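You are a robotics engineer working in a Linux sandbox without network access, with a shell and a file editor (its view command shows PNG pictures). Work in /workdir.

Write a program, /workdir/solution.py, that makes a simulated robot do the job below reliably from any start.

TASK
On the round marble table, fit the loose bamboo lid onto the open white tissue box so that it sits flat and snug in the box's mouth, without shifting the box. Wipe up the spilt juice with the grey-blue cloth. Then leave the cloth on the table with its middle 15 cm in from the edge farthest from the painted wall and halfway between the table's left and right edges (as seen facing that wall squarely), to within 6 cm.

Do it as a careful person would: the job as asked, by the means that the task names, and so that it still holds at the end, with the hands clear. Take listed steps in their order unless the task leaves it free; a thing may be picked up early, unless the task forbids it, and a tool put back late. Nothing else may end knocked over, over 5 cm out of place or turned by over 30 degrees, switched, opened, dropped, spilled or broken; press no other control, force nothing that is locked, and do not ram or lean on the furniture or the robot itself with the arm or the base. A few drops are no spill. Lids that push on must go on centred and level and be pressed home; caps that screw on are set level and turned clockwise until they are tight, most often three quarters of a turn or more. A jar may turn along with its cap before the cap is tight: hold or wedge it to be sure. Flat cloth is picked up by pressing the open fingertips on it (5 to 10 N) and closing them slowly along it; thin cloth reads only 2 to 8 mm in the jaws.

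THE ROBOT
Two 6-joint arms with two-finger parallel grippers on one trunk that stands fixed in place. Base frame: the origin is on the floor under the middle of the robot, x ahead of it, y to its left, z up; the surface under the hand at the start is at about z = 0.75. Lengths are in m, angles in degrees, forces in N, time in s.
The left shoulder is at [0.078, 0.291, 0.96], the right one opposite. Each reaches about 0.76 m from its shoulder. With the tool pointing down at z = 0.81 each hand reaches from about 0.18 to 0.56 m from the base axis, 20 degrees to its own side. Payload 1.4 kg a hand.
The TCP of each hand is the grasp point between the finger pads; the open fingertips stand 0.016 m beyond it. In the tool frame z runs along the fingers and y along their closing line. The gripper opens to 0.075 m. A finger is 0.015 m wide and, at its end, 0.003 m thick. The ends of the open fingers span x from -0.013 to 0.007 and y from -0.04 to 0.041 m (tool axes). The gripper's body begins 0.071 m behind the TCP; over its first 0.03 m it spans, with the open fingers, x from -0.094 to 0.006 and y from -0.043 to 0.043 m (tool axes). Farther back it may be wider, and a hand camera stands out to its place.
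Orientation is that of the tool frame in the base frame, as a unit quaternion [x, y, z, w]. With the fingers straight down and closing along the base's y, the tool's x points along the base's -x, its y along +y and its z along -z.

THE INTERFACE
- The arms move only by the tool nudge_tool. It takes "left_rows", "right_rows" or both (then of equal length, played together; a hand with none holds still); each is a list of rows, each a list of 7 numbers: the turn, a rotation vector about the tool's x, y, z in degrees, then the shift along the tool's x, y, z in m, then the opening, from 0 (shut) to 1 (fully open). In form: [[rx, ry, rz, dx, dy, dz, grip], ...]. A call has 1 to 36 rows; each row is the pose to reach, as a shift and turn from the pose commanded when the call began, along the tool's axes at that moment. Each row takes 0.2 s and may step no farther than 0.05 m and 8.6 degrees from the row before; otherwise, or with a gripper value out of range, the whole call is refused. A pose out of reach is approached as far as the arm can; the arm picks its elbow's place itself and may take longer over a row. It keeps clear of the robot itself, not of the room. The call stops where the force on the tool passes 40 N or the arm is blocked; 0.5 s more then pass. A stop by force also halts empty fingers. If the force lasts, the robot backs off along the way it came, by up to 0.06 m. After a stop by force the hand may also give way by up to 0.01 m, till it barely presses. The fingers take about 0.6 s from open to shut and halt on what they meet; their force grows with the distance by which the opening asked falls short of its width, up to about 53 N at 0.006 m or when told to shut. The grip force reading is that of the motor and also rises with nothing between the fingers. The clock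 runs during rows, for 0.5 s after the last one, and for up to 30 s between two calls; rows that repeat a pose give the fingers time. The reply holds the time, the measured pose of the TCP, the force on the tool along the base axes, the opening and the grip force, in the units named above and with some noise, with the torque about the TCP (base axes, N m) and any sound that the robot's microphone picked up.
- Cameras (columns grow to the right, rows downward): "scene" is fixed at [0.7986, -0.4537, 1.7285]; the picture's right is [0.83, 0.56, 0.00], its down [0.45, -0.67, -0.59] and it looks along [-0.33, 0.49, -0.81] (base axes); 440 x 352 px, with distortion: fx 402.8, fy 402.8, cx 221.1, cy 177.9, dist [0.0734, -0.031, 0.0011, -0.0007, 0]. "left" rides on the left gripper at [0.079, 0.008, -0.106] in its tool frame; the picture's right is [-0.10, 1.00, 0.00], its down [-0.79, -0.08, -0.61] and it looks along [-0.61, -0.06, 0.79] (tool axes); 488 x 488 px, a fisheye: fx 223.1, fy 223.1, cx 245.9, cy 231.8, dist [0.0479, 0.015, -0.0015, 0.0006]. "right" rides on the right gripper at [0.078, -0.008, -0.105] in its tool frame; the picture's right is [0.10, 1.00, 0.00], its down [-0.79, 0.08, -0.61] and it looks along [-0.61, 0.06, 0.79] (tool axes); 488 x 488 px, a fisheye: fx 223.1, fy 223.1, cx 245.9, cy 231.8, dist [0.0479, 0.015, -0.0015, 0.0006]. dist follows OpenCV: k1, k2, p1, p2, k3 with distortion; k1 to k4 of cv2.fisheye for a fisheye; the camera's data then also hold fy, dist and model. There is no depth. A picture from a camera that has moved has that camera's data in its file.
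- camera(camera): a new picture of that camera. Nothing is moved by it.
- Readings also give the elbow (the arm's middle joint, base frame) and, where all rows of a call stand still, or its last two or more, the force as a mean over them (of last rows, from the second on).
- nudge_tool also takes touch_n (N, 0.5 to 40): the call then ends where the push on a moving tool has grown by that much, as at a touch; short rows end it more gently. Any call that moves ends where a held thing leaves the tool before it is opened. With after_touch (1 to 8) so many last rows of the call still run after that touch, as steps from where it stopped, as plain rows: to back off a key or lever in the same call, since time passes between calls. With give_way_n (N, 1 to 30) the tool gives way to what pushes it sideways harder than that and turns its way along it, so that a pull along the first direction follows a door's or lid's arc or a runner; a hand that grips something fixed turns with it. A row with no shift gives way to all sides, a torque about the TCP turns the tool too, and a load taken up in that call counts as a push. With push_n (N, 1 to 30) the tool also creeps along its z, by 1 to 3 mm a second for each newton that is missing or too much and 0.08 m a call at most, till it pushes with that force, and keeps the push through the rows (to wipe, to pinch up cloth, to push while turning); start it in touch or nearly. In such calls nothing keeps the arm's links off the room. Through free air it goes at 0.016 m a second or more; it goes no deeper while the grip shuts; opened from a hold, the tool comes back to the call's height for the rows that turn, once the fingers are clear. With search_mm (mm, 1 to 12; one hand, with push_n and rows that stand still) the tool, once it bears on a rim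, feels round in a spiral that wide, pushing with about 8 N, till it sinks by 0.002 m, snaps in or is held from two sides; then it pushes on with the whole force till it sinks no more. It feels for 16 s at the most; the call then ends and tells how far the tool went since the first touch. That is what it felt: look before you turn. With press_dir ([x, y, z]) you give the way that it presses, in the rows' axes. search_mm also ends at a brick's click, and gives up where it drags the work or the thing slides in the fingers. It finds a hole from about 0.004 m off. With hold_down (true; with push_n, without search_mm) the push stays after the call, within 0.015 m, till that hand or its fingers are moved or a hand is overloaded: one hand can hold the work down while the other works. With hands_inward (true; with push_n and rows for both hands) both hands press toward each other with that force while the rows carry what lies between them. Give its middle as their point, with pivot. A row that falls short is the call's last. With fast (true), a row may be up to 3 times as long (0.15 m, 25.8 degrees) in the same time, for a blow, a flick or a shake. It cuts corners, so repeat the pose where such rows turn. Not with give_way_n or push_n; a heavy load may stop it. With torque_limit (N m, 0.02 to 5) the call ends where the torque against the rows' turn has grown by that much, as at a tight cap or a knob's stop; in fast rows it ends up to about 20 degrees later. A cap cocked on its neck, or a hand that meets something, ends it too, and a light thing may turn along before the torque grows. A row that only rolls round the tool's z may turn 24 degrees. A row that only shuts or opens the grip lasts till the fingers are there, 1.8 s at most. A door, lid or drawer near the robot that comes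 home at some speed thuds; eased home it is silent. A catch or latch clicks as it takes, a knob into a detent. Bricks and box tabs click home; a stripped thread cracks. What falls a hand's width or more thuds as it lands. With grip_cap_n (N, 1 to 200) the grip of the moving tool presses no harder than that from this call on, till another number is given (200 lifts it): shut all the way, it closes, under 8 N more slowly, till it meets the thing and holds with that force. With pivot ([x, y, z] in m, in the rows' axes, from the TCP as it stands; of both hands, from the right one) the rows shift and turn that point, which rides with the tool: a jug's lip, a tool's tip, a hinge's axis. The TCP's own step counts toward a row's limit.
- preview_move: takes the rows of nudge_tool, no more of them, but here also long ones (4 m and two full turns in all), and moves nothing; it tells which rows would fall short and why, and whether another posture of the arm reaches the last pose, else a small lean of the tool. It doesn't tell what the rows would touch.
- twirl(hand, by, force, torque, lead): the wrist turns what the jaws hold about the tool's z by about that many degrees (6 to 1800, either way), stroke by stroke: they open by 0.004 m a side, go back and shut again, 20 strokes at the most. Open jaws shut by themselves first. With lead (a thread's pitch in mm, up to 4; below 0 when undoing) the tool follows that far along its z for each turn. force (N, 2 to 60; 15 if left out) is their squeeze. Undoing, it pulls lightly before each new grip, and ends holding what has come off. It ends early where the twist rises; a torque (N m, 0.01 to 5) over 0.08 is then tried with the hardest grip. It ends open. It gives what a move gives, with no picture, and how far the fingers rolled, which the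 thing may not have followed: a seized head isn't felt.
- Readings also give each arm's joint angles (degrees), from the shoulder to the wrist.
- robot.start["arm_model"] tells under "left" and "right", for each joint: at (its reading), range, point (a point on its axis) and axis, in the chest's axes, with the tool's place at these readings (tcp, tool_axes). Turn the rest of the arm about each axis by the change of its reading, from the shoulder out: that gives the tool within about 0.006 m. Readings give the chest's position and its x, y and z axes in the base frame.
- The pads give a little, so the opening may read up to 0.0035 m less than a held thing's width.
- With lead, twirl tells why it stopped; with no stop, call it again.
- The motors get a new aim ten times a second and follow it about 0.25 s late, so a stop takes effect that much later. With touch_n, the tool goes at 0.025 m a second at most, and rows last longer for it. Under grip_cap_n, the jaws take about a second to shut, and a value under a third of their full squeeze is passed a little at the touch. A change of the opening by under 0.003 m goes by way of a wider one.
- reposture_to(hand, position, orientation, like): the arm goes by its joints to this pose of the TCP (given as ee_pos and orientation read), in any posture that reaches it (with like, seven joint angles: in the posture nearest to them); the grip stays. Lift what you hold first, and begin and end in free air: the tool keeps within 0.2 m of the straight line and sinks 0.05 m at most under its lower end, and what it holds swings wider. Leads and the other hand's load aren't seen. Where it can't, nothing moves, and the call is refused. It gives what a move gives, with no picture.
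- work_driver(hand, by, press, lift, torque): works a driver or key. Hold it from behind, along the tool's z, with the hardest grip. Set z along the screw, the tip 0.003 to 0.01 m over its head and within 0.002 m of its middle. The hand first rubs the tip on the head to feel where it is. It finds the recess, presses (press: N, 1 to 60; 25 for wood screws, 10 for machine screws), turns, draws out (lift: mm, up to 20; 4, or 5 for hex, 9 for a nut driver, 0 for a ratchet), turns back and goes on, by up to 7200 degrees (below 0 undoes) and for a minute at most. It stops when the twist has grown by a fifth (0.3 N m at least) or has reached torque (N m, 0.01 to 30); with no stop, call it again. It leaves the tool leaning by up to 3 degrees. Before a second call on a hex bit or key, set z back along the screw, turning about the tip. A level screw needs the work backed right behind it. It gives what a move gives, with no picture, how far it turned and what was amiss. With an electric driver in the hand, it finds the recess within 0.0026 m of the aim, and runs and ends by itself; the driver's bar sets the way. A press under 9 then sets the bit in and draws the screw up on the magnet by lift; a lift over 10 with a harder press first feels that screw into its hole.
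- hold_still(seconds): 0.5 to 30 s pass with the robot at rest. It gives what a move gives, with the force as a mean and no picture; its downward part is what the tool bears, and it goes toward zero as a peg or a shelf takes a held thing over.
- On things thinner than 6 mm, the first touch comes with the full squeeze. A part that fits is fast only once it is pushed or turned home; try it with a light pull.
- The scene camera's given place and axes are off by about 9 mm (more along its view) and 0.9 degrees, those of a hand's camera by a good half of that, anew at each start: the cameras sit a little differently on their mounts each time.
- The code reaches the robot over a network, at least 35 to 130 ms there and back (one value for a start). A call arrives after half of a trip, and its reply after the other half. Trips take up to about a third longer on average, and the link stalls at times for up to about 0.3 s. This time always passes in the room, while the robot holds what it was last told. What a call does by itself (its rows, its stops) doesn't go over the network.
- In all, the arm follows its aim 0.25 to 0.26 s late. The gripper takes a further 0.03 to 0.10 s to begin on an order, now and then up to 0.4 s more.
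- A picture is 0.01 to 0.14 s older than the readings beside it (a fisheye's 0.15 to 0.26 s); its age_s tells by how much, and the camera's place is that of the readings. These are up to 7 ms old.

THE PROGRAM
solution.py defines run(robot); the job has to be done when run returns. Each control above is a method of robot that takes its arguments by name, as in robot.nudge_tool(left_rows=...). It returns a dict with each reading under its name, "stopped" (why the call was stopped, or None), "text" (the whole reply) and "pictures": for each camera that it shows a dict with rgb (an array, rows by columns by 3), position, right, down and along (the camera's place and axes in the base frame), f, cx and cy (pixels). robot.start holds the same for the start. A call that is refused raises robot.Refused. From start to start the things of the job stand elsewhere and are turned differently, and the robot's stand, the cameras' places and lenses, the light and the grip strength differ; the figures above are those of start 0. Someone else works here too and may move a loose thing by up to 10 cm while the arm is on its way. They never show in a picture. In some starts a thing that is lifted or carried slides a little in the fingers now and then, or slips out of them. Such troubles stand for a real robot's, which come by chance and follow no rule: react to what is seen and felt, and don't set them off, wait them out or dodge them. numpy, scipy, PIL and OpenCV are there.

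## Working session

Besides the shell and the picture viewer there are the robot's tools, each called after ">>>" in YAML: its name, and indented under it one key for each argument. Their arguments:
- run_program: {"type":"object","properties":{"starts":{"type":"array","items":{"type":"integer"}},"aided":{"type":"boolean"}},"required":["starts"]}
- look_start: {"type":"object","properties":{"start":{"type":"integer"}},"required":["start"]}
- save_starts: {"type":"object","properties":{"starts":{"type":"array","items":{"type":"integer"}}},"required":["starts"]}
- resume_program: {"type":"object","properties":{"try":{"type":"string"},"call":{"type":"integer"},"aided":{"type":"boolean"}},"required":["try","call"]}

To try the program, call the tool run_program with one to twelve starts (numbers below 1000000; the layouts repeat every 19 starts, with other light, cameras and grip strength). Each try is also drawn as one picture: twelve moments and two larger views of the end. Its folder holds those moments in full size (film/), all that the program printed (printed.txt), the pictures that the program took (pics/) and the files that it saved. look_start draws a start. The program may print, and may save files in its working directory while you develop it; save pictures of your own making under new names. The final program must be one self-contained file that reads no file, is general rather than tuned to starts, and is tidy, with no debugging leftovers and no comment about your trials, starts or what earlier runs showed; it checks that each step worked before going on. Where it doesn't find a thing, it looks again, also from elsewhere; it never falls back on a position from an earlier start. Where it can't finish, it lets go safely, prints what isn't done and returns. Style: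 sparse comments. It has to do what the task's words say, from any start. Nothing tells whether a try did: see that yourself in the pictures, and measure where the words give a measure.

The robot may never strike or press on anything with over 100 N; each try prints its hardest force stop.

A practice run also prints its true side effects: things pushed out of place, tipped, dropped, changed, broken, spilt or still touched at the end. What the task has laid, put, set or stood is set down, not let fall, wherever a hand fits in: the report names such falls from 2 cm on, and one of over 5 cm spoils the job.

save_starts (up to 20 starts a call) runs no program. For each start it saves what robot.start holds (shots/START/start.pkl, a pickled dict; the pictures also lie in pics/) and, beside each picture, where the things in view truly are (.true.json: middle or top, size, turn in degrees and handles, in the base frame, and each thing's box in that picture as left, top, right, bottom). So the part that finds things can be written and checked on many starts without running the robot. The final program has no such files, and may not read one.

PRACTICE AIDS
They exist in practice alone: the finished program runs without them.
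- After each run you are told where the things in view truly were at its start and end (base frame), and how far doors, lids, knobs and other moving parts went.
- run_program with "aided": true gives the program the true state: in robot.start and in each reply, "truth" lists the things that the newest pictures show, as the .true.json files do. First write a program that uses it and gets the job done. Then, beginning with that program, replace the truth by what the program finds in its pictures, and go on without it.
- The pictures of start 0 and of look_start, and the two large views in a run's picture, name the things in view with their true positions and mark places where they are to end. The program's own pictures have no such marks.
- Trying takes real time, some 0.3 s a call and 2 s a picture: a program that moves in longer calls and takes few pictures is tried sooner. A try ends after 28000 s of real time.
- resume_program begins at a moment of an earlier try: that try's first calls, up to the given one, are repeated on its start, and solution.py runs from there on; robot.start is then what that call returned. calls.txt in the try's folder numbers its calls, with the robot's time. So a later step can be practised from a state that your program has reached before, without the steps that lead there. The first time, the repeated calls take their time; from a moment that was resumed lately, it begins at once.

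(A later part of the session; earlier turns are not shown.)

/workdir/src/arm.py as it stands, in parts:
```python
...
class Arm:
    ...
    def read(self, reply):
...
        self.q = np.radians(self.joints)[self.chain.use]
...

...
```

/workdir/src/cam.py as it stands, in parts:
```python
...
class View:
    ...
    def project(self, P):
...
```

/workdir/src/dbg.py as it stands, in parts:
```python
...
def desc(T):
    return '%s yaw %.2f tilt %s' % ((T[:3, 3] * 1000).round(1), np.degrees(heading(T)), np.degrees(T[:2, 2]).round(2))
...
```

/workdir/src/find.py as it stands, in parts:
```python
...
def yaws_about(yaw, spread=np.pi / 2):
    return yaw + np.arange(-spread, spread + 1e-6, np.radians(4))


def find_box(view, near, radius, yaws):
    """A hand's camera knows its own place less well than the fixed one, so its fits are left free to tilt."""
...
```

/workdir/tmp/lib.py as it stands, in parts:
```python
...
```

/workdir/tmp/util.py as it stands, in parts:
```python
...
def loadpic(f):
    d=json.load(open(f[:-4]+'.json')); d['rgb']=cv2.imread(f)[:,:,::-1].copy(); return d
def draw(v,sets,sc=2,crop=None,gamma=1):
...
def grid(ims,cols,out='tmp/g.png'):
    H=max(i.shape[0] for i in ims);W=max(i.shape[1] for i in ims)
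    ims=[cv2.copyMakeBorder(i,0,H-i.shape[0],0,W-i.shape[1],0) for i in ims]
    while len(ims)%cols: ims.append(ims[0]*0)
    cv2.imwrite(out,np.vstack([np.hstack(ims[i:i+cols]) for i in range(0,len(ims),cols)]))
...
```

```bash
        self.outward = 1 if side == "left" else -1

    def read(self, reply):
        side = self.side
        self.pose = pose(reply[f"{side}_ee_pos"], Rotation.from_quat(reply[f"{side}_orientation"]).as_matrix())
        self.joints = reply[f"{side}_joint angles"]
        self.q = np.radians(self.joints)[self.chain.use]
        self.opening = reply[f"{side}_opening"]

    def look(self):
        return View(self.robot.camera(camera=self.side)["pictures"][self.side])

    def reaches(self, *poses):
        return all(self.chain.solve(T, self.chain.at)[1] for T in poses)

    def holds(self, least):
        return self.grip == 0 and self.opening > least

    def move(self, *targets, step=0.03, grip=None, rest=1):
        """Straight lines through the targets; tells whether all of the way was made."""
        self.grip = self.grip if grip is None else grip
        path = [self.aim]
        for T in targets:
            path += between(path[-1], T, step)
        path = (path[1:] or path) + [path[-1]] * rest
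        for i in range(0, len(path), 36):
            steps = [np.linalg.inv(self.aim) @ T for T in path[i:i + 36]]
            rows = [np.r_[np.degrees(rotvec(D[:3, :3])), D[:3, 3], self.grip].tolist() for D in steps]
            reply = self.robot.nudge_tool(**{f"{self.side}_rows": rows})
            self.read(reply)
            self.aim = path[i + len(rows) - 1]
            if reply["stopped"] or "out of reach" in reply["text"]:
                self.aim, self.sure = self.pose, False
                return False
        return True

    def go(self, T, **options):
        """A straight line where the arm can keep to one, else by the joints to the nearest pose that it reaches."""
        path = between(self.aim, T, 0.04)
        if not self.reaches(*path):
            start = self.chain.solve(self.aim, self.q)[0]
            end = self.chain.solve(T, self.chain.at)[0]
            path = [self.chain.forward(q)[0] for q in np.linspace(start, end, len(path) + 1)[1:]]
            return self.move(*path, **options)
        return self.move(T, **options)

    def travel(self, T, **options):
        """Through free air. After a stop the commanded pose is unknown, so it is set anew first."""
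        if not self.sure:
            here = self.chain.forward(np.clip(self.q, self.chain.lo, self.chain.hi))[0]
            try:
                self.read(self.robot.reposture_to(hand=self.side, position=here[:3, 3].tolist(), like=list(self.joints),
                                                  orientation=Rotation.from_matrix(here[:3, :3]).as_quat().tolist()))
                self.aim, self.sure = here, True
            except self.robot.Refused:
                pass
        return self.go(T, **options)

    def rise(self, z, **options):
        return self.aim[2, 3] >= z or self.go(at_height(self.aim, z), **options)

    def press(self, lag):
        """Sink till something bears the tool; the soft joints press harder the more the command lies below it."""
        for _ in range(12):
            z = self.pose[2, 3]
            if not self.move(at_height(self.aim, z - lag), step=0.006) or z - self.pose[2, 3] < 0.001:
                return

    def park(self):
        self.rise(RIM_Z + 0.09)
        self.travel(pose([0.24, 0.42 if self.side == "left" else -0.22, 1.02], tool_axes(0, 0)))

    def lookouts(self):
        for x, y, yaw, lean in ((0.4, 0.2, 0.4, 0.4), (0.33, 0.3, 0.0, 0.1), (0.5, 0.2, 0.9, 0.7)):
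            yield pose([x, y * self.outward, 1.02], tool_axes(-yaw * self.outward, lean))
E
cat > src/job.py <<'E'


# The job

class Job:
    def __init__(self, robot):
        self.robot = robot
        self.left, self.right = Arm(robot, "left"), Arm(robot, "right")
        self.scene_fix = np.eye(4)
        self.centre = self.radius = None
        self.box = self.seen_box = None      # in the base frame, and as the watching camera sees it
        self.good_grip = self.picked_at = None
        self.seat_view = None

    def scene(self):
        return View(self.robot.camera(camera="scene")["pictures"]["scene"]).moved(self.scene_fix)

    def search(self, what, find, arms):
        """Look with the fixed camera, again with the arms out of the way, then from several places with the hands."""
        def views():
            yield self.scene()
            for arm in arms:
                arm.park()
            yield self.scene()
            for arm in arms:
                for spot in arm.lookouts():
                    arm.travel(spot)
                    yield arm.look()
                arm.park()

        for view in views():
            found = find(view)
            if found is not None:
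                return found
        raise GiveUp(f"{what} wasn't found")

    # The lid

    def fit_lid(self):
        self.centre, self.radius = self.search("the table", find_table, (self.right, self.left))
        self.watch_box()
        for _ in range(8):
            lid = self.search("the lid", self.spot_lid, (self.left,))
            if not self.is_seated(lid):
                held = self.pick_lid(lid)
                if held is not None and self.seat_lid(held):
                    self.left.move(grip=0.83, rest=4)
                    self.left.move(shifted(self.left.aim, UP * 0.045), step=0.008)
                elif self.left.holds(0.02):
                    self.put_lid_back()
                self.left.park()
            view = self.right.look()
            seen, share = follow_lid(view, self.seen_box @ pose(UP * LID["plate"]))
            if share > 0.6 and self.is_seated(self.box @ np.linalg.inv(self.seen_box) @ seen):
                self.seat_view = view.moved(np.linalg.inv(seen))
                return
        raise GiveUp("the lid wouldn't go into the mouth")

    def is_seated(self, lid):
        """Lying on the rim, the lid's plug would hold one corner or more 5 mm higher than this."""
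        heights = lid_corners(lid)[:, 2] - RIM_Z - LID["plate"]
        return -0.004 < heights.min() and heights.max() < 0.0028 and apart(lid, self.box)[0] < 0.02

    def watch_box(self):
        """Set the right hand's camera beside the box, first from afar, and measure the box in it."""
        def spot(view):
            T, share = find_box(view, np.r_[self.centre[:2], RIM_Z], self.radius - 0.04, yaws_about(0))
            return T if share > 0.55 else None

        arm = self.right
        for _ in range(3):
            T = self.search("the box", spot, (self.right,))
            self.box = facing_like(level([*T[:2, 3], RIM_Z], heading(T)), bearing(self.left, T[:3, 3]))
            for distance in (0.33, 0.24, 0.24):
                arm.travel(self.viewpoint(distance), grip=0)
                before = self.box
                if not self.measure_box(arm.look()):
                    break
                if distance < 0.3 and apart(before, self.box)[0] < 0.02:
                    return
            arm.park()
        raise GiveUp("the box couldn't be made out from the hand")

    def viewpoint(self, distance):
        """Beside the box's far half and pointing past its end, to leave room for the other hand."""
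        options = itertools.product(range(5), range(5), (0, -1, 1, -2))
        for farther, flatter, aside in sorted(options, key=lambda o: o[0] + 0.8 * o[1] + 3 * abs(o[2])):
            around = np.radians(-68 + 15 * aside)
            eye = np.r_[(distance + 0.02 * farther) * np.array([np.cos(around), np.sin(around)]), 0.16]
            R = tool_axes(around + np.radians(160), np.radians(35 + 5 * flatter))
            T = self.box @ pose(eye - R @ HAND_CAMERA, R)
            if self.right.reaches(T):
                return T
        raise GiveUp("the box is out of reach")

    def measure_box(self, view):
        for radius, spread in ((0.12, 0.14), (0.18, 0.7)):
            seen, share = find_box(view, self.box[:3, 3], radius, yaws_about(heading(self.box), spread))
            if share > 0.55:
                hand = self.right.pose[:3, 3]
                upright = level([0, 0, 0], heading(seen))[:3, :3] @ seen[:3, :3].T
                self.seen_box = seen
                self.box = level([*(hand + upright @ (seen[:3, 3] - hand))[:2], RIM_Z], heading(seen))
                return True
        return False

    def spot_lid(self, view):
        """The lid on the table or, once it has been lifted, on or against the box; else None."""
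        near = np.r_[self.centre[:2], TABLE_Z + LID["height"]]
        if self.picked_at is not None:
            side = self.right.look().moved(self.box @ np.linalg.inv(self.seen_box))
            T, share = find_lid(side, self.box[:3, 3], 0.18, yaws_about(0), (0.012, -0.02, -0.045), (0.03, 0.4))
            if share > 0.65 and T[2, 3] > near[2] + 0.015:
                return T
        T, share = find_lid(view, near, self.radius, yaws_about(0))
        if share < 0.8:
            box, box_share = find_box(view, self.box[:3, 3], 0.1, yaws_about(heading(self.box), 0.14))
            if box_share > 0.5:
                T, share = find_lid(view.without(box_outline(box)), near, self.radius, yaws_about(0))
        return level([*T[:2, 3], near[2]], heading(T)) if share > 0.6 else None

    def plan_grip(self, lid):
        """One finger in the slot, one at a long edge. Gives the lid's pose, facing as gripped, and the tool's in it."""
        options = []
        for half, side, lean in itertools.product((0, 1), (-1, 1), (30, 35, 40, 45)):
            T = lid @ level([0, 0, 0], half * np.pi)
            grip = pose([-0.035, side * 0.04, 0.004], tool_axes(0, np.radians(lean)))
            room = clearance(T @ grip, self.box) if T[2, 3] < TABLE_Z + 0.03 else 1.0
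            if room > 0.003 and np.cos(heading(T) - bearing(self.left, T[:3, 3])) > -0.3:
                options.append((lean + 4 * side + 1500 * max(0.0, 0.025 - room), T, grip))
        options.sort(key=lambda option: option[0])
        for spare in (0.012, 0.0, -0.012):
            for _, T, grip in options:
                over_box = shifted(self.box @ grip, [spare, 0, 0])
                if self.left.reaches(T @ grip, over_box, shifted(over_box, UP * 0.065)):
                    return T, grip
        raise GiveUp("the lid can't be reached where it lies")

    def pick_lid(self, lid):
        """Lift the lid; gives its pose in the tool's frame, or None."""
        arm = self.left
        on_table = lid[2, 3] < TABLE_Z + 0.025
        for _ in range(4):
            lid, grip = self.plan_grip(lid)
            above = max(TABLE_Z + 0.14, lid[2, 3] + 0.09)
            arm.rise(above)
            arm.travel(at_height(lid @ grip, above), grip=1.0)
            view = arm.look()
            seen, share = (find_lid(view, lid[:3, 3], 0.18, yaws_about(heading(lid))) if on_table
                           else follow_lid(view, lid))
            if share < 0.55:
                return None
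            seen = facing_like(seen, heading(lid))
            far, turned = apart(seen, lid)
            lid = level([*seen[:2, 3], lid[2, 3]], heading(seen)) if on_table else seen
            if far > 0.04 or turned > 0.25:
                continue
            if not on_table:
                grip = pose(UP * 0.003) @ at_height(grip, self.good_grip[2, 3])
            seen = self.straddle(seen, grip, on_table)
            if seen is not None:
                break
        else:
            return None
        arm.move(grip=0, rest=5)
        held = self.lid_in_hand(np.linalg.inv(arm.pose) @ seen) if 0.04 < arm.opening < 0.052 else None
        if held is None:
            arm.move(grip=1.0, rest=3)
            return None
        if on_table:
            self.good_grip, self.picked_at = np.linalg.inv(held), arm.pose
        lifted = arm.rise(RIM_Z + 0.08, step=0.02)
        return self.lid_in_hand(held) if lifted and arm.holds(0.02) else None

    def straddle(self, seen, grip, on_table):
        """Lower the open fingers round the strip beside the slot; gives the lid as then seen, or None."""
        arm = self.left
        for height in (0.04, 0.0) if on_table else (0.04, 0.02, 0.0, 0.0):
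            target = shifted(seen @ grip, UP * height)
            if height < 0.04:
                target = moved_as(arm.aim, arm.pose, target)
            if on_table:
                target = at_height(target, TABLE_Z + 0.016 + height)
            if not arm.go(target, step=0.012):
                return None
            if on_table and height == 0:
                arm.press(0.011)
            before = seen
            seen, share = follow_lid(arm.look(), seen)
            if share < 0.55 or apart(seen, before)[0] > 0.02:
                return None
        miss = (np.linalg.inv(seen) @ arm.pose - grip)[:3, 3]
        low = arm.pose[2, 3] < TABLE_Z + 0.027 if on_table else miss[2] < 0.005
        return seen if low and abs(miss[0]) < 0.02 and abs(miss[1]) < 0.012 else None

    def lid_in_hand(self, guess):
        arm = self.left
        seen, share = follow_lid(arm.look(), arm.pose @ guess)
        return np.linalg.inv(arm.pose) @ seen if share > 0.5 else None

    def lid_over_box(self, guess):
        """The held lid's pose in the box's frame, or None. The box is measured anew if it has been moved."""
        view = self.right.look()
        seen, share = follow_lid(view, self.seen_box @ guess)
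        if share < 0.65:
            near = (self.seen_box @ guess)[:3, 3]
            seen, share = find_lid(view, near, 0.08, yaws_about(heading(self.box), 0.35), (-0.02, 0, 0.02))
        if share < 0.55:
            return None
        relative = facing_like(np.linalg.inv(self.seen_box) @ seen, 0)
        if relative[2, 3] > 0.045:
            view = view.without(lid_outline(seen))
            box, share = track(view, filled_box_edges, self.seen_box, (4, 3))
            if share < 0.5 or apart(box, self.seen_box)[0] > 0.003:
                if not self.measure_box(view):
                    return None
                relative = facing_like(np.linalg.inv(self.seen_box) @ seen, 0)
        return relative

    def seat_lid(self, held):
        """Line the lid up over the mouth and lower it; tells whether it sits there, still held."""
        arm = self.left
        guess = pose(UP * 0.07)
        arm.travel(self.box @ guess @ np.linalg.inv(held), step=0.025)
        run_up = self.run_up(self.box @ pose(UP * 0.02) @ np.linalg.inv(held))
        bias, slack, lowered = np.zeros(3), 0.0012, 0
        for _ in range(30):
            now = self.lid_over_box(guess) if arm.holds(0.02) else None
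            if now is None or lowered > 5:
                return False
            miss = lid_corners(now) - lid_corners(pose(bias + UP * now[2, 3]))
            error = max(np.abs(miss[:, :2]).max(), np.abs(miss[:, 2]).max() / 1.5)
            if error < slack and now[2, 3] < 0.03:
                arm.move(shifted(arm.aim, -UP * (now[2, 3] - LID["plate"] + 0.005)), step=0.004)
                now = self.lid_over_box(at_height(now, LID["plate"] + 0.002)) if arm.holds(0.02) else None
                if now is None:
                    return False
                if self.is_seated(self.box @ now):
                    arm.move(shifted(arm.aim, -UP * 0.005), step=0.003)
                    return True
                # The side that stays high rests on the rim, so the lid has to go the other way.
                downhill = now[:3, 2] * [1, 1, 0]
                bias += 0.0015 * downhill / max(np.linalg.norm(downhill), 0.01)
                slack, lowered = 0.0012, lowered + 1
                arm.move(shifted(arm.aim, UP * 0.07), step=0.01)
                guess = pose(UP * 0.06)
                continue
            slack += 0.0002 * (now[2, 3] < 0.03)
            guess = pose(bias + UP * np.clip(0.02 + error, 0.022, 0.055))
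            target = self.box @ guess @ np.linalg.inv(self.box @ now) @ arm.aim
            q = arm.chain.solve(target, arm.q)[0]
            start = arm.chain.forward(np.clip(q + run_up, arm.chain.lo, arm.chain.hi))[0]
            if not (arm.go(start, step=0.02, rest=0) and arm.go(target, step=0.004)):
                arm.rise(RIM_Z + 0.08)
                guess = np.linalg.inv(self.box) @ arm.pose @ held
        return False

    def run_up(self, T):
        """Joint offsets from which to come down on a pose, so that friction holds each joint back alike each time."""
        chain = self.left.chain
        q = chain.solve(T, self.left.q)[0]
        up = chain.solve(shifted(T, UP * 0.025), q)[0] - q
        return np.where(up < 0, -1, 1) * np.maximum(np.abs(up), np.radians([0.8, 2.0, 2.0, 1.5, 1.2, 1.2]))

    def put_lid_back(self):
        arm = self.left
        arm.rise(RIM_Z + 0.08)
        arm.travel(at_height(self.picked_at, RIM_Z + 0.08))
        arm.go(shifted(self.picked_at, UP * 0.01), step=0.015)
        arm.press(0.008)
        arm.move(grip=1.0, rest=3)

    # The cloth

    def survey(self):
        """With the lid's place known from the hands, true up the fixed camera; then find the spill and the wall."""
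        def lidded_box(view):
            T, share = find_lid(view, self.box[:3, 3] + UP * LID["plate"], 0.12, yaws_about(heading(self.box), 0.3))
            return (view, T) if share > 0.55 else None

        def wall(view):
            found = lidded_box(view)
            return found and find_wall(view, self.seat_view.moved(found[1]), self.centre, self.radius)

        def spill(view):
            lid = lidded_box(view)
            view = view.without(box_outline(lid[1])) if lid else view
            found = patches(view, juice_like, self.centre, self.radius - 0.015)
            return found[0] if found and len(found[0]) > 40 else None

        arms = (self.right, self.left)
        self.right.park()
        view, lid = self.search("the closed box", lidded_box, arms)
        if not view.fisheye:
            a, b = (d / np.linalg.norm(d) for d in (lid[:3, 3] - view.p, self.box[:3, 3] + UP * LID["plate"] - view.p))
            R = rot(np.cross(a, b))
            self.scene_fix = pose(view.p - R @ view.p, R)
        self.centre, self.radius = self.search("the table", find_table, arms)
        self.goal = self.centre - (self.radius - CLOTH_INSET) * self.search("the painted wall", wall, arms)
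        self.spill = self.search("the spill", spill, arms)

    def spot_cloth(self):
        return self.search("the cloth", lambda view: find_cloth(view, self.centre, self.radius + 0.03), (self.right,))

    def cloth_axes(self, cloth):
        spots = (cloth, self.spill.mean(0), self.goal)
        for lean, yaw in itertools.product((0.0, 0.25, 0.5), (0.3, -0.2, 0.8, -0.7)):
            poses = [pose([*p[:2], z], tool_axes(yaw, lean)) for p in spots for z in (TABLE_Z + 0.02, TABLE_Z + 0.15)]
            if min(clearance(T, self.box) for T in poses) > 0.02 and self.right.reaches(*poses):
                return tool_axes(yaw, lean)
        raise GiveUp("the cloth can't be reached where it lies")

    def take_cloth(self):
        """Pinch the cloth at its middle and raise it a little."""
        arm, cloth = self.right, None
        for attempt in range(8):
            if cloth is None:
                arm.move(grip=1.0, rest=2)
                arm.park()
                cloth = self.spot_cloth()
            R = self.cloth_axes(cloth)
            arm.rise(TABLE_Z + 0.15)
            for height in (0.15, 0.075):
                arm.travel(pose([*cloth[:2], TABLE_Z + height], R), grip=1.0)
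                before, cloth = cloth, find_cloth(arm.look(), cloth, 0.25)
                if cloth is None or np.linalg.norm(cloth - before) > 0.04:
                    break
            else:
                arm.move(pose([*cloth[:2], TABLE_Z + 0.025], R), step=0.012)
                arm.press(0.018 + 0.001 * attempt)
                for grip in (0.8, 0.6, 0.4, 0.2, 0):
                    arm.move(grip=grip, rest=1 + 2 * (grip == 0))
                arm.move(shifted(arm.aim, UP * 0.035), step=0.01)
                if arm.holds(0.0015):
                    return
                cloth = None
        raise GiveUp("the cloth couldn't be picked up")

    def slide_cloth(self, *spots, lift=0.045, step=0.02):
        """Carry the cloth so low that it stays spread; tells whether it is still held."""
        arm = self.right
        z = arm.aim[2, 3] if lift is None else TABLE_Z + lift
        made = arm.move(at_height(arm.aim, z), *(pose([*p[:2], z], arm.aim[:3, :3]) for p in spots), step=step)
        return made and arm.holds(0.0015)

    def wipe(self):
        arm, juice, rounds = self.right, self.spill, 0
        for _ in range(10):
            if not arm.holds(0.0015):
                self.take_cloth()
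            middle = juice.mean(0)
            if not self.slide_cloth(middle, lift=0.06):
                continue
            arm.press(0.018)
            if not self.slide_cloth(*self.strokes(juice), middle, lift=None, step=0.015):
                continue
            inward = self.centre - self.spill.mean(0)
            aside = self.spill.mean(0) + 0.2 * rot(UP * 0.7) @ inward / np.linalg.norm(inward)
            if not self.slide_cloth(aside, lift=None):
                continue
            rounds += 1
            left_over = self.juice_left()
            if left_over is not None and not len(left_over) and rounds > 1:
                return
            juice = self.spill if left_over is None else np.r_[self.spill, left_over]
        raise GiveUp("juice is left on the table")

    def strokes(self, juice):
        """To and fro over the juice, keeping the fingers on the table."""
        middle = juice.mean(0)
        half = np.linalg.norm(juice - middle, axis=1).max()
        along = self.right.aim[:3, 1] * [1, 1, 0]
        across = np.cross(UP, along)
        lanes = np.linspace(-1, 1, 2 + int(half / 0.02)) * 0.8 * half
        for k, lane in enumerate(lanes):
            for end in (-1, 1)[::1 - 2 * (k % 2)]:
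                out = middle + lane * across + end * (half + 0.025) * along - self.centre
                yield self.centre + out * min(1.0, (self.radius - 0.04) / np.linalg.norm(out))

    def juice_left(self):
        """The places round the spill that still show juice, or None if no camera sees the bare table there."""
        middle = self.spill.mean(0)
        half = np.linalg.norm(self.spill - middle, axis=1).max()
        for look in (self.scene, self.right.look):
            view = look()
            t, seen, P = view.flatten(level(middle, 0), half, 0.003)
            shown = seen & ((stony(t) + juice_like(t) > 0.4) | (t[..., 2] > 0.2))
            if shown[np.linalg.norm(P - middle, axis=-1) < half].mean() > 0.9:
                found = [p for p in patches(view, juice_like, middle, half + 0.06)
                         if len(p) > 1 and np.linalg.norm(p - self.centre, axis=1).max() < self.radius - 0.015]
                return np.concatenate(found) if found else np.zeros((0, 3))
        return None

    def leave_cloth(self):
        arm, offset = self.right, np.zeros(3)
        for attempt in range(5):
            if not arm.holds(0.0015):
                self.take_cloth()
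            carried = self.slide_cloth(self.goal + offset)
            self.drop_off_cloth()
            miss = (self.goal - self.spot_cloth()) * [1, 1, 0]
            if np.linalg.norm(miss) < (0.03 if attempt < 3 else 0.045):
                return np.linalg.norm(miss)
            if carried:
                offset += 0.5 * miss * min(1.0, 0.05 / np.linalg.norm(miss))
        raise GiveUp("the cloth doesn't lie at its place")

    def drop_off_cloth(self):
        arm = self.right
        if arm.holds(0.0015):
            arm.press(0.011)
        arm.move(grip=1.0, rest=4)
        arm.park()

    def let_go(self):
        if self.left.holds(0.02):
            self.put_lid_back()
        self.left.park()
        self.drop_off_cloth()


def bearing(arm, p):
    d = p - arm.chain.point[0]
    return np.arctan2(d[1], d[0])


def moved_as(T, start, end):
    """A pose shifted and turned as much as it takes to get from the start to the end."""
    return pose(T[:3, 3] + (end - start)[:3, 3], end[:3, :3] @ start[:3, :3].T @ T[:3, :3])


def lid_corners(T):
    return carry(T, [(a * LID["length"] / 2, b * LID["width"] / 2, 0) for a in (-1, 1) for b in (-1, 1)])


def run(robot):
    job = Job(robot)
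    to_do = ["fit the lid", "wipe up the juice", "leave the cloth at its place"]
    try:
        job.fit_lid()
        to_do.pop(0)
        job.survey()
        job.wipe()
        to_do.pop(0)
        miss = job.leave_cloth()
        print(f"Done: the lid is seated, the juice is gone and the cloth lies {100 * miss:.1f} cm from its place.")
    except (GiveUp, robot.Refused) as reason:
        print(f"Stopped, as {reason}. Not done: {'; '.join(to_do)}.")
        job.let_go()
E
cat > src/dbg.py <<'E'


np.set_printoptions(precision=4, suppress=True, linewidth=200)
SHOW = ['bamboo lid', 'tissue box']
def desc(T):
    return '%s yaw %.2f tilt %s' % ((T[:3, 3] * 1000).round(1), np.degrees(heading(T)), np.degrees(T[:2, 2]).round(2))
def fmt(x):
    if isinstance(x, np.ndarray):
        return desc(x) if x.shape == (4, 4) else str(x.round(4)) if x.size < 7 else 'n=%d %s' % (len(x), x.mean(0).round(3))
    if isinstance(x, (tuple, list)): return '(' + ', '.join(fmt(y) for y in x) + ')'
    if isinstance(x, float): return '%.3f' % x
    if isinstance(x, View): return 'view'
    return str(x)
def _log(owner, name):
    f = getattr(owner, name) if owner else globals()[name]
    def g(*a, **k):
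        r = f(*a, **k); print('   ', name, fmt(r)); return r
    setattr(owner, name, g) if owner else globals().__setitem__(name, g)
for _n in 'find_box find_lid follow_lid find_table find_cloth find_wall'.split(): _log(None, _n)
for _n in [n for n in 'lid_over_box pick_lid straddle seat_lid spot_lid juice_left is_seated plan_grip viewpoint take_cloth'.split() if hasattr(Job, n)]: _log(Job, _n)
class Spy:
    def __init__(self, robot): self.r, self.n = robot, 0
    def __getattr__(self, name):
        f = getattr(self.r, name)
        if name not in ('nudge_tool', 'camera', 'reposture_to', 'hold_still'): return f
        def g(**k):
            r = f(**k); self.n += 1
            if name == 'camera':
                print('#%d look' % self.n, k['camera'], *['%s %s y%s t%s %s' % (t['name'][:5], t['centre'], t.get('yaw'), t.get('tilt'), t.get('foot_top_z', t.get('top_z'))) for t in r.get('truth', []) if t['name'] in SHOW])
            else:
                s = k.get('hand') or ('left' if 'left_rows' in k else 'right')
                extra = [l for l in r['text'].split('\n') if not l.startswith(('left_', 'right_', 'chest', 'time')) and 'joints allow' not in l and l.strip()]
                print('#%d t%.0f' % (self.n, r['time']), name[0], s[0], np.array(r[s + '_ee_pos']), 'F', r.get(s + '_mean force', r[s + '_contact_force']), 'op', r[s + '_opening'], r['stopped'] or '', ' | '.join(extra)[:300])
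            return r
        return g
_survey = Job.survey
def survey(self):
    SHOW[:] = ['microfibre cloth']; _survey(self); print('    SURVEY box', desc(self.box), 'centre', self.centre, self.radius, 'goal', self.goal, 'spill', fmt(self.spill))
Job.survey = survey
_run = run
def run(robot):
    _run(Spy(robot))
E
cat > tmp/mk.sh <<'E'
#!/bin/bash
cd /workdir; cat src/base.py src/cam.py src/track.py src/find.py src/arm.py src/job.py "$@" > solution.py; python -c "import ast;ast.parse(open('solution.py').read())"
E
cat > tmp/lib.py <<'E'
for _f in ['src/base.py','src/cam.py','src/track.py','src/find.py','src/arm.py','src/job.py','tmp/util.py']: exec(open(_f).read())
_vi=View.__init__
def _init(self,p): _vi(self,p); self.rgb=p['rgb']
View.__init__=_init
def fitpts(v,model,T): return v.project(carry(T,model(carry(np.linalg.inv(T),v.p))[:,:3]))
E
cat > tmp/a.py <<'E'
exec(open('tmp/lib.py').read())
for i in range(19):
    v=View(loadpic(f'shots/{i}/pics/000_scene.png')); tr=truth(i)
    c,r=find_table(v)
    b,s=find_box(v,c+UP*.082,r-.04,yaws_about(0))
    l0,s0=find_lid(v,c+UP*.013,r,yaws_about(0))
    l,sl=find_lid(v.without(box_outline(b)),c+UP*.013,r,yaws_about(0))
    cl=find_cloth(v,c,r+.03); sp=patches(v.without(lid_outline(l)),juice_like,c,r-.015)
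    print(i,v.marble.round(2),'tab',((c-tr['round marble table']['top'])*1000).round(),round(r,3),'lid',err(l0,tr['bamboo lid']),round(s0,2),err(l,tr['bamboo lid']),round(sl,2),'box',err(b,tr['tissue box']),round(s,2),((cl-tr['microfibre cloth']['centre'])*1000).round()[:2],[len(p) for p in sp[:3]],(sp[0].mean(0)-c).round(3)[:2])
E
python tmp/a.py; tmp/mk.sh src/dbg.py
```

```text
0 [0.19 0.52 4.6 ] tab [ -3. -23.   0.] 0.391 lid (   1  -27  -0.0) 0.88 (   1  -27  -0.0) 0.88 box (  -4  -20   0.7) 0.75 [ 11. -25.] [658] [-0.132 -0.244]
1 [0.29 0.63 4.73] tab [16. -7.  0.] 0.396 lid (  16   -7   0.9) 0.78 (  16   -7   0.9) 0.91 box (  12   -2   0.7) 0.79 [ 29. -11.] [662, 33, 6] [-0.134 -0.249]
2 [0.21 0.54 4.73] tab [-11.   2.   0.] 0.397 lid ( -14    2   0.1) 0.66 ( -14    2   0.2) 0.79 box ( -11    3   0.7) 0.88 [-1. -0.] [656, 6, 3] [-0.13  -0.251]
3 [0.19 0.62 4.65] tab [ 6. -0.  0.] 0.396 lid (  16    2  -2.7) 0.8 (  16    1  -2.7) 0.95 box (   9    2  -0.4) 0.81 [17.  2.] [681] [-0.141 -0.244]
4 [0.22 0.58 4.41] tab [4. 2. 0.] 0.405 lid (   2    5  -0.3) 0.73 (   2    5  -0.3) 0.81 box (  -2    7   0.5) 0.68 [10. -7.] [695] [-0.139 -0.256]
5 [0.25 0.61 4.51] tab [12. -1.  0.] 0.393 lid (  17   -2   0.0) 0.9 (  17   -2   0.0) 0.9 box (  11   -1   0.0) 0.77 [24. -3.] [658] [-0.135 -0.247]
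6 [0.21 0.53 4.63] tab [-5.  0.  0.] 0.4 lid (  -8   -1   0.4) 0.96 (  -8   -0   0.4) 0.97 box (  -4    1   1.5) 0.82 [ 6. -6.] [679] [-0.129 -0.255]
7 [0.21 0.56 4.56] tab [ 6. 11.  0.] 0.4 lid (   6   14  -0.7) 0.78 (   6   14  -0.8) 0.93 box (   5   13   0.2) 0.87 [15.  7.] [679] [-0.137 -0.252]
8 [0.21 0.55 4.56] tab [ 25. -10.   0.] 0.394 lid (  30  -10  -0.6) 0.83 (  30  -10  -0.6) 0.94 box (  23  -10  -0.1) 0.68 [ 35. -12.] [655] [-0.137 -0.247]
9 [0.2  0.57 4.77] tab [-19.  13.   0.] 0.399 lid ( -19   15   0.4) 0.8 ( -19   15   0.5) 0.9 box ( -17   13   0.3) 0.86 [-7. 13.] [656] [-0.134 -0.25 ]
10 [0.21 0.56 4.6 ] tab [  5. -18.   0.] 0.394 lid (  10  -18  -0.4) 0.69 (  10  -18  -0.4) 0.84 box (   5  -15   0.7) 0.77 [ 16. -18.] [665] [-0.137 -0.244]
11 [0.21 0.56 4.45] tab [ 20. -26.   0.] 0.387 lid (  28  -34   0.3) 0.72 (  28  -34   0.3) 0.91 box (  14  -23   0.2) 0.65 [ 34. -28.] [633] [-0.132 -0.243]
12 [0.21 0.55 4.68] tab [24.  6.  0.] 0.401 lid (  26   11  -1.1) 0.66 (  26   11  -1.2) 0.89 box (  23    8  -0.2) 0.83 [34.  2.] [677] [-0.139 -0.251]
13 [0.2  0.56 4.6 ] tab [ 9. 13.  0.] 0.398 lid (   9   15  -0.9) 0.72 (   9   15  -0.9) 0.85 box (   9   11  -0.2) 0.86 [20. 10.] [662, 10] [-0.134 -0.251]
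14 [0.2  0.54 4.58] tab [-6.  4.  0.] 0.406 lid (  -4   12  -1.0) 0.64 (  -5   14  -1.1) 0.85 box (  -1    7  -0.3) 0.82 [0. 6.] [703, 35, 4] [-0.14  -0.252]
15 [0.22 0.55 4.67] tab [ 15. -13.   0.] 0.396 lid (  18  -13  -0.0) 0.93 (  18  -13  -0.0) 0.93 box (  14  -10  -0.0) 0.81 [ 25. -13.] [669] [-0.136 -0.248]
16 [0.22 0.55 4.38] tab [23.  9.  0.] 0.395 lid (  23    8   1.4) 0.9 (  22    8   1.2) 0.92 box (  18    9   0.3) 0.81 [34.  6.] [660, 44, 25] [-0.134 -0.25 ]
17 [0.2  0.56 4.89] tab [-22. -15.   0.] 0.405 lid ( -20   -7  -1.6) 0.86 ( -20   -7  -1.6) 0.97 box ( -20   -6   0.3) 0.7 [-17. -12.] [682] [-0.141 -0.247]
18 [0.21 0.55 4.63] tab [-6. 49.  0.] 0.416 lid (  -8   76  -1.0) 0.9 (  -9   77  -0.0) 0.94 box (  -5   66   1.1) 0.66 [-7. 43.] [734] [-0.137 -0.26 ]
```

>>> run_program:
  starts: [6,11]
  aided: true

```text
start 6: the program ran to its end; ended at 41 s after 16 calls; force stops 0; side effects: none; picture: runs/014_start6/film.png
truly, at the start (base frame, m): bamboo lid middle [0.513, 0.217, 0.756], turned -142.0 degrees; mouth top [0.665, 0.043, 0.827], turned -45.0 degrees; microfibre cloth middle [0.373, -0.054, 0.757], its own corners [[0.456, -0.127, 0.772], [0.478, -0.122, 0.753], [0.477, -0.123, 0.757], [0.451, -0.126, 0.757]], 26% lying open; round marble table top [0.603, -0.033, 0.75], turned -45.0 degrees
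truly, at the end (base frame, m): bamboo lid middle [0.513, 0.217, 0.756], turned -142.0 degrees; mouth top [0.665, 0.043, 0.827], turned -45.0 degrees; microfibre cloth middle [0.373, -0.054, 0.757], its own corners [[0.456, -0.127, 0.772], [0.478, -0.122, 0.753], [0.477, -0.123, 0.757], [0.451, -0.126, 0.757]], 26% lying open; round marble table top [0.603, -0.033, 0.75], turned -45.0 degrees
#1 look scene bambo [0.513, 0.217, 0.756] y-142.0 t0 [0.75, 0.763]
    find_table ([ 0.5983 -0.0329  0.75  ], 0.401)
#2 look scene bambo [0.513, 0.217, 0.756] y-142.0 t0 [0.75, 0.763]
    find_box ([661.3  43.9 832. ] yaw -43.54 tilt [ 0. -0.], 0.819)
    viewpoint [ 625.4 -166.8  961.6] yaw -131.54 tilt [24.43 27.56]
#3 t6 n r [ 0.6264 -0.1665  0.9635] F [-4.2, -0.2, 0.1] op 0.0  
#4 look right bambo [0.513, 0.217, 0.756] y-142.0 t0 [0.75, 0.763] tissu [0.665, 0.043, 0.791] y-45.0 t0 [0.75, 0.832]
    find_box ([661.7  36.8 837.7] yaw -43.95 tilt [-0.8   0.97], 0.533)
    find_box ([661.8  36.8 837.6] yaw -43.97 tilt [-0.82  0.96], 0.533)
#5 t12 n r [ 0.2428 -0.2195  1.0202] F [2.3, 0.4, 1.3] op 0.0  
#6 look scene bambo [0.513, 0.217, 0.756] y-142.0 t0 [0.75, 0.763]
    find_box ([661.4  44.  832. ] yaw -43.63 tilt [ 0. -0.], 0.820)
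    viewpoint [ 625.2 -166.6  961.6] yaw -131.63 tilt [24.47 27.53]
#7 t18 n r [ 0.6253 -0.1665  0.9675] F [-7.8, -0.6, -3.0] op 0.0  
#8 look right bambo [0.513, 0.217, 0.756] y-142.0 t0 [0.75, 0.763] tissu [0.665, 0.043, 0.791] y-45.0 t0 [0.75, 0.832]
    find_box ([662.   36.7 837.2] yaw -43.87 tilt [-0.9   0.92], 0.546)
    find_box ([662.1  36.8 837.2] yaw -43.84 tilt [-0.9  0.9], 0.546)
#9 t25 n r [ 0.2437 -0.219   1.0201] F [2.7, 1.1, 2.0] op 0.0  
#10 look scene bambo [0.513, 0.217, 0.756] y-142.0 t0 [0.75, 0.763]
    find_box ([661.4  44.  832. ] yaw -43.67 tilt [ 0. -0.], 0.823)
    viewpoint [ 625.1 -166.6  961.6] yaw -131.67 tilt [24.48 27.51]
#11 t30 n r [ 0.6248 -0.1662  0.9677] F [-8.2, -0.3, -2.0] op 0.0  
#12 look right bambo [0.513, 0.217, 0.756] y-142.0 t0 [0.75, 0.763] tissu [0.665, 0.043, 0.791] y-45.0 t0 [0.75, 0.832]
    find_box ([662.1  36.8 837.3] yaw -43.88 tilt [-0.92  0.91], 0.538)
    find_box ([662.1  36.8 837.3] yaw -43.88 tilt [-0.91  0.92], 0.538)
#13 t37 n r [ 0.2418 -0.2193  1.0205] F [2.9, 0.1, 1.2] op 0.0  
Stopped, as the box couldn't be made out from the hand. Not done: fit the lid; wipe up the juice; leave the cloth at its place.
#14 t38 n l [0.2428 0.4211 1.0205] F [1.7, -0.4, 2.4] op 0.0748  
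#15 t40 n r [ 0.2413 -0.2198  1.0206] F [1.35, 0.31, 0.96] op 0.0751  
#16 t41 n r [ 0.2413 -0.2198  1.0206] F [1.86, 0.96, 0.63] op 0.0751

start 11: the program ran to its end; ended at 50 s after 22 calls; force stops 0; side effects: none; picture: runs/014_start11/film.png
truly, at the start (base frame, m): bamboo lid middle [0.411, 0.286, 0.756], turned -28.0 degrees; mouth top [0.595, 0.113, 0.827], turned -45.0 degrees; microfibre cloth middle [0.303, 0.016, 0.757], its own corners [[0.385, -0.056, 0.772], [0.407, -0.051, 0.753], [0.406, -0.053, 0.757], [0.381, -0.056, 0.757]], 26% lying open; round marble table top [0.533, 0.038, 0.75], turned -45.0 degrees; tissue middle [0.592, 0.111, 0.818], its own corners [[0.497, 0.147, 0.818], [0.629, 0.016, 0.818], [0.629, 0.016, 0.819], [0.497, 0.147, 0.819]], 55% lying open; tissue stack middle [0.595, 0.113, 0.786], turned -45.0 degrees; tissue box middle [0.595, 0.113, 0.791], turned -45.0 degrees
truly, at the end (base frame, m): bamboo lid middle [0.411, 0.286, 0.756], turned -28.0 degrees; mouth top [0.595, 0.113, 0.827], turned -45.0 degrees; microfibre cloth middle [0.303, 0.016, 0.757], its own corners [[0.385, -0.056, 0.772], [0.407, -0.051, 0.753], [0.406, -0.053, 0.757], [0.381, -0.056, 0.757]], 26% lying open; round marble table top [0.533, 0.038, 0.75], turned -45.0 degrees
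t0 [0.75, 0.832]
    find_box ([584.6  44.  836.4] yaw -48.86 tilt [1.77 4.42], 0.422)
    find_box ([581.6  48.3 838.7] yaw -51.19 tilt [-2.32  4.7 ], 0.410)
#7 t15 n r [ 0.2405 -0.2177  1.0201] F [2.0, 0.4, 0.6] op 0.0  
#8 look scene bambo [0.411, 0.286, 0.756] y-28.0 t0 [0.75, 0.763] tissu [0.595, 0.113, 0.791] y-45.0 t0 [0.75, 0.832]
    find_box ([609.7  89.8 832. ] yaw -44.69 tilt [0. 0.], 0.655)
    viewpoint [ 567.5 -122.4  950.5] yaw -132.69 tilt [22.28 24.16]
#9 t20 n r [ 0.5637 -0.1228  0.9541] F [-3.2, -0.6, -0.6] op 0.0  
#10 look right bambo [0.411, 0.286, 0.756] y-28.0 t0 [0.75, 0.763] tissu [0.595, 0.113, 0.791] y-45.0 t0 [0.75, 0.832]
    find_box ([598.  107.5 824. ] yaw -46.67 tilt [1.86 0.82], 0.670)
    viewpoint [592.5 -17.3 961.6] yaw -134.67 tilt [25.89 26.19]
#11 t23 n r [ 0.5899 -0.0211  0.9519] F [10.0, 3.5, 2.4] op 0.0  
#12 look right bambo [0.411, 0.286, 0.756] y-28.0 t0 [0.75, 0.763] tissu [0.595, 0.113, 0.791] y-45.0 t0 [0.75, 0.832]
    find_box ([563.6  84.1 803.8] yaw -45.80 tilt [-4.5  -7.11], 0.433)
    find_box ([564.4  84.9 802.3] yaw -45.70 tilt [-4.89 -7.6 ], 0.432)
#13 t29 n r [ 0.2411 -0.2177  1.0185] F [2.0, 0.7, 0.9] op 0.0  
#14 look scene bambo [0.411, 0.286, 0.756] y-28.0 t0 [0.75, 0.763] tissu [0.595, 0.113, 0.791] y-45.0 t0 [0.75, 0.832]
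    find_box ([609.7  89.8 832. ] yaw -44.67 tilt [0. 0.], 0.653)
    viewpoint [ 567.6 -122.4  950.5] yaw -132.67 tilt [22.27 24.16]
#15 t35 n r [ 0.5625 -0.1243  0.9535] F [-7.1, -0.9, -2.5] op 0.0  
#16 look right bambo [0.411, 0.286, 0.756] y-28.0 t0 [0.75, 0.763] tissu [0.595, 0.113, 0.791] y-45.0 t0 [0.75, 0.832]
    find_box ([598.3 107.7 824.4] yaw -46.80 tilt [1.73 0.73], 0.654)
    viewpoint [592.2 -17.2 961.6] yaw -134.80 tilt [25.95 26.13]
#17 t37 n r [ 0.5905 -0.0181  0.9585] F [-2.6, -1.5, -0.5] op 0.0  
#18 look right bambo [0.411, 0.286, 0.756] y-28.0 t0 [0.75, 0.763] tissu [0.595, 0.113, 0.791] y-45.0 t0 [0.75, 0.832]
    find_box ([566.9  72.  832. ] yaw -55.55 tilt [-9.16  7.51], 0.486)
    find_box ([574.3  45.8 846.3] yaw -53.61 tilt [-5.02  7.49], 0.415)
#19 t44 n r [ 0.2387 -0.2209  1.0146] F [-1.8, 0.1, -4.1] op 0.0  
Stopped, as the box couldn't be made out from the hand. Not done: fit the lid; wipe up the juice; leave the cloth at its place.
#20 t47 n l [0.2388 0.4212 1.0184] F [-0.7, 0.2, 0.1] op 0.0753  
#21 t49 n r [ 0.2401 -0.2204  1.0175] F [0.47, 0.23, -1.83] op 0.075  
#22 t50 n r [ 0.2401 -0.2204  1.0176] F [-0.09, 0.21, -1.96] op 0.075
```

```bash
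cd /workdir; ls runs/014_start6/pics/*right.png runs/014_start11/pics/*right.png | tr '\n' ' '; cat > tmp/a.py <<'E'
exec(open('tmp/lib.py').read())
ims=[];raw=[]
for f,c in [(sorted(glob.glob('runs/014_start6/pics/*right.png'))[1],[.665,.043]),*[(f,[.595,.113]) for f in np.array(sorted(glob.glob('runs/014_start11/pics/*right.png')))[[3,4]]]]:
    v=View(loadpic(f)); print(v.marble)
    B,s=find_box(v,np.r_[c,.832],.12,yaws_about(-np.pi/4,.14)); print(desc(B),s)
    m=v.project(np.r_[c,.81]); crop=(m[0]-120,m[1]-85,m[0]+120,m[1]+85)
    ims.append(draw(v,[(fitpts(v,filled_box_edges,B)[::2],(0,255,0))],2.6,crop)); raw.append(draw(v,[],2.6,crop))
grid(ims+raw,3)
E
python tmp/a.py
```

```text
runs/014_start11/pics/000_right.png runs/014_start11/pics/005_right.png runs/014_start11/pics/007_right.png runs/014_start11/pics/013_right.png runs/014_start11/pics/015_right.png runs/014_start11/pics/021_right.png runs/014_start11/pics/023_right.png runs/014_start6/pics/000_right.png runs/014_start6/pics/005_right.png runs/014_start6/pics/011_right.png runs/014_start6/pics/017_right.png [0.2043 0.5574 4.8793]
[0.6617 0.0368 0.8377] yaw -43.95 tilt [-0.81  0.97] 0.5326604837633757
[0.1935 0.5428 4.9374]
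[0.598  0.1075 0.824 ] yaw -46.67 tilt [1.85 0.81] 0.6697655146493665
[0.1911 0.5468 4.996 ]
[0.5633 0.0839 0.804 ] yaw -45.99 tilt [-4.58 -7.  ] 0.43153011241556144
```

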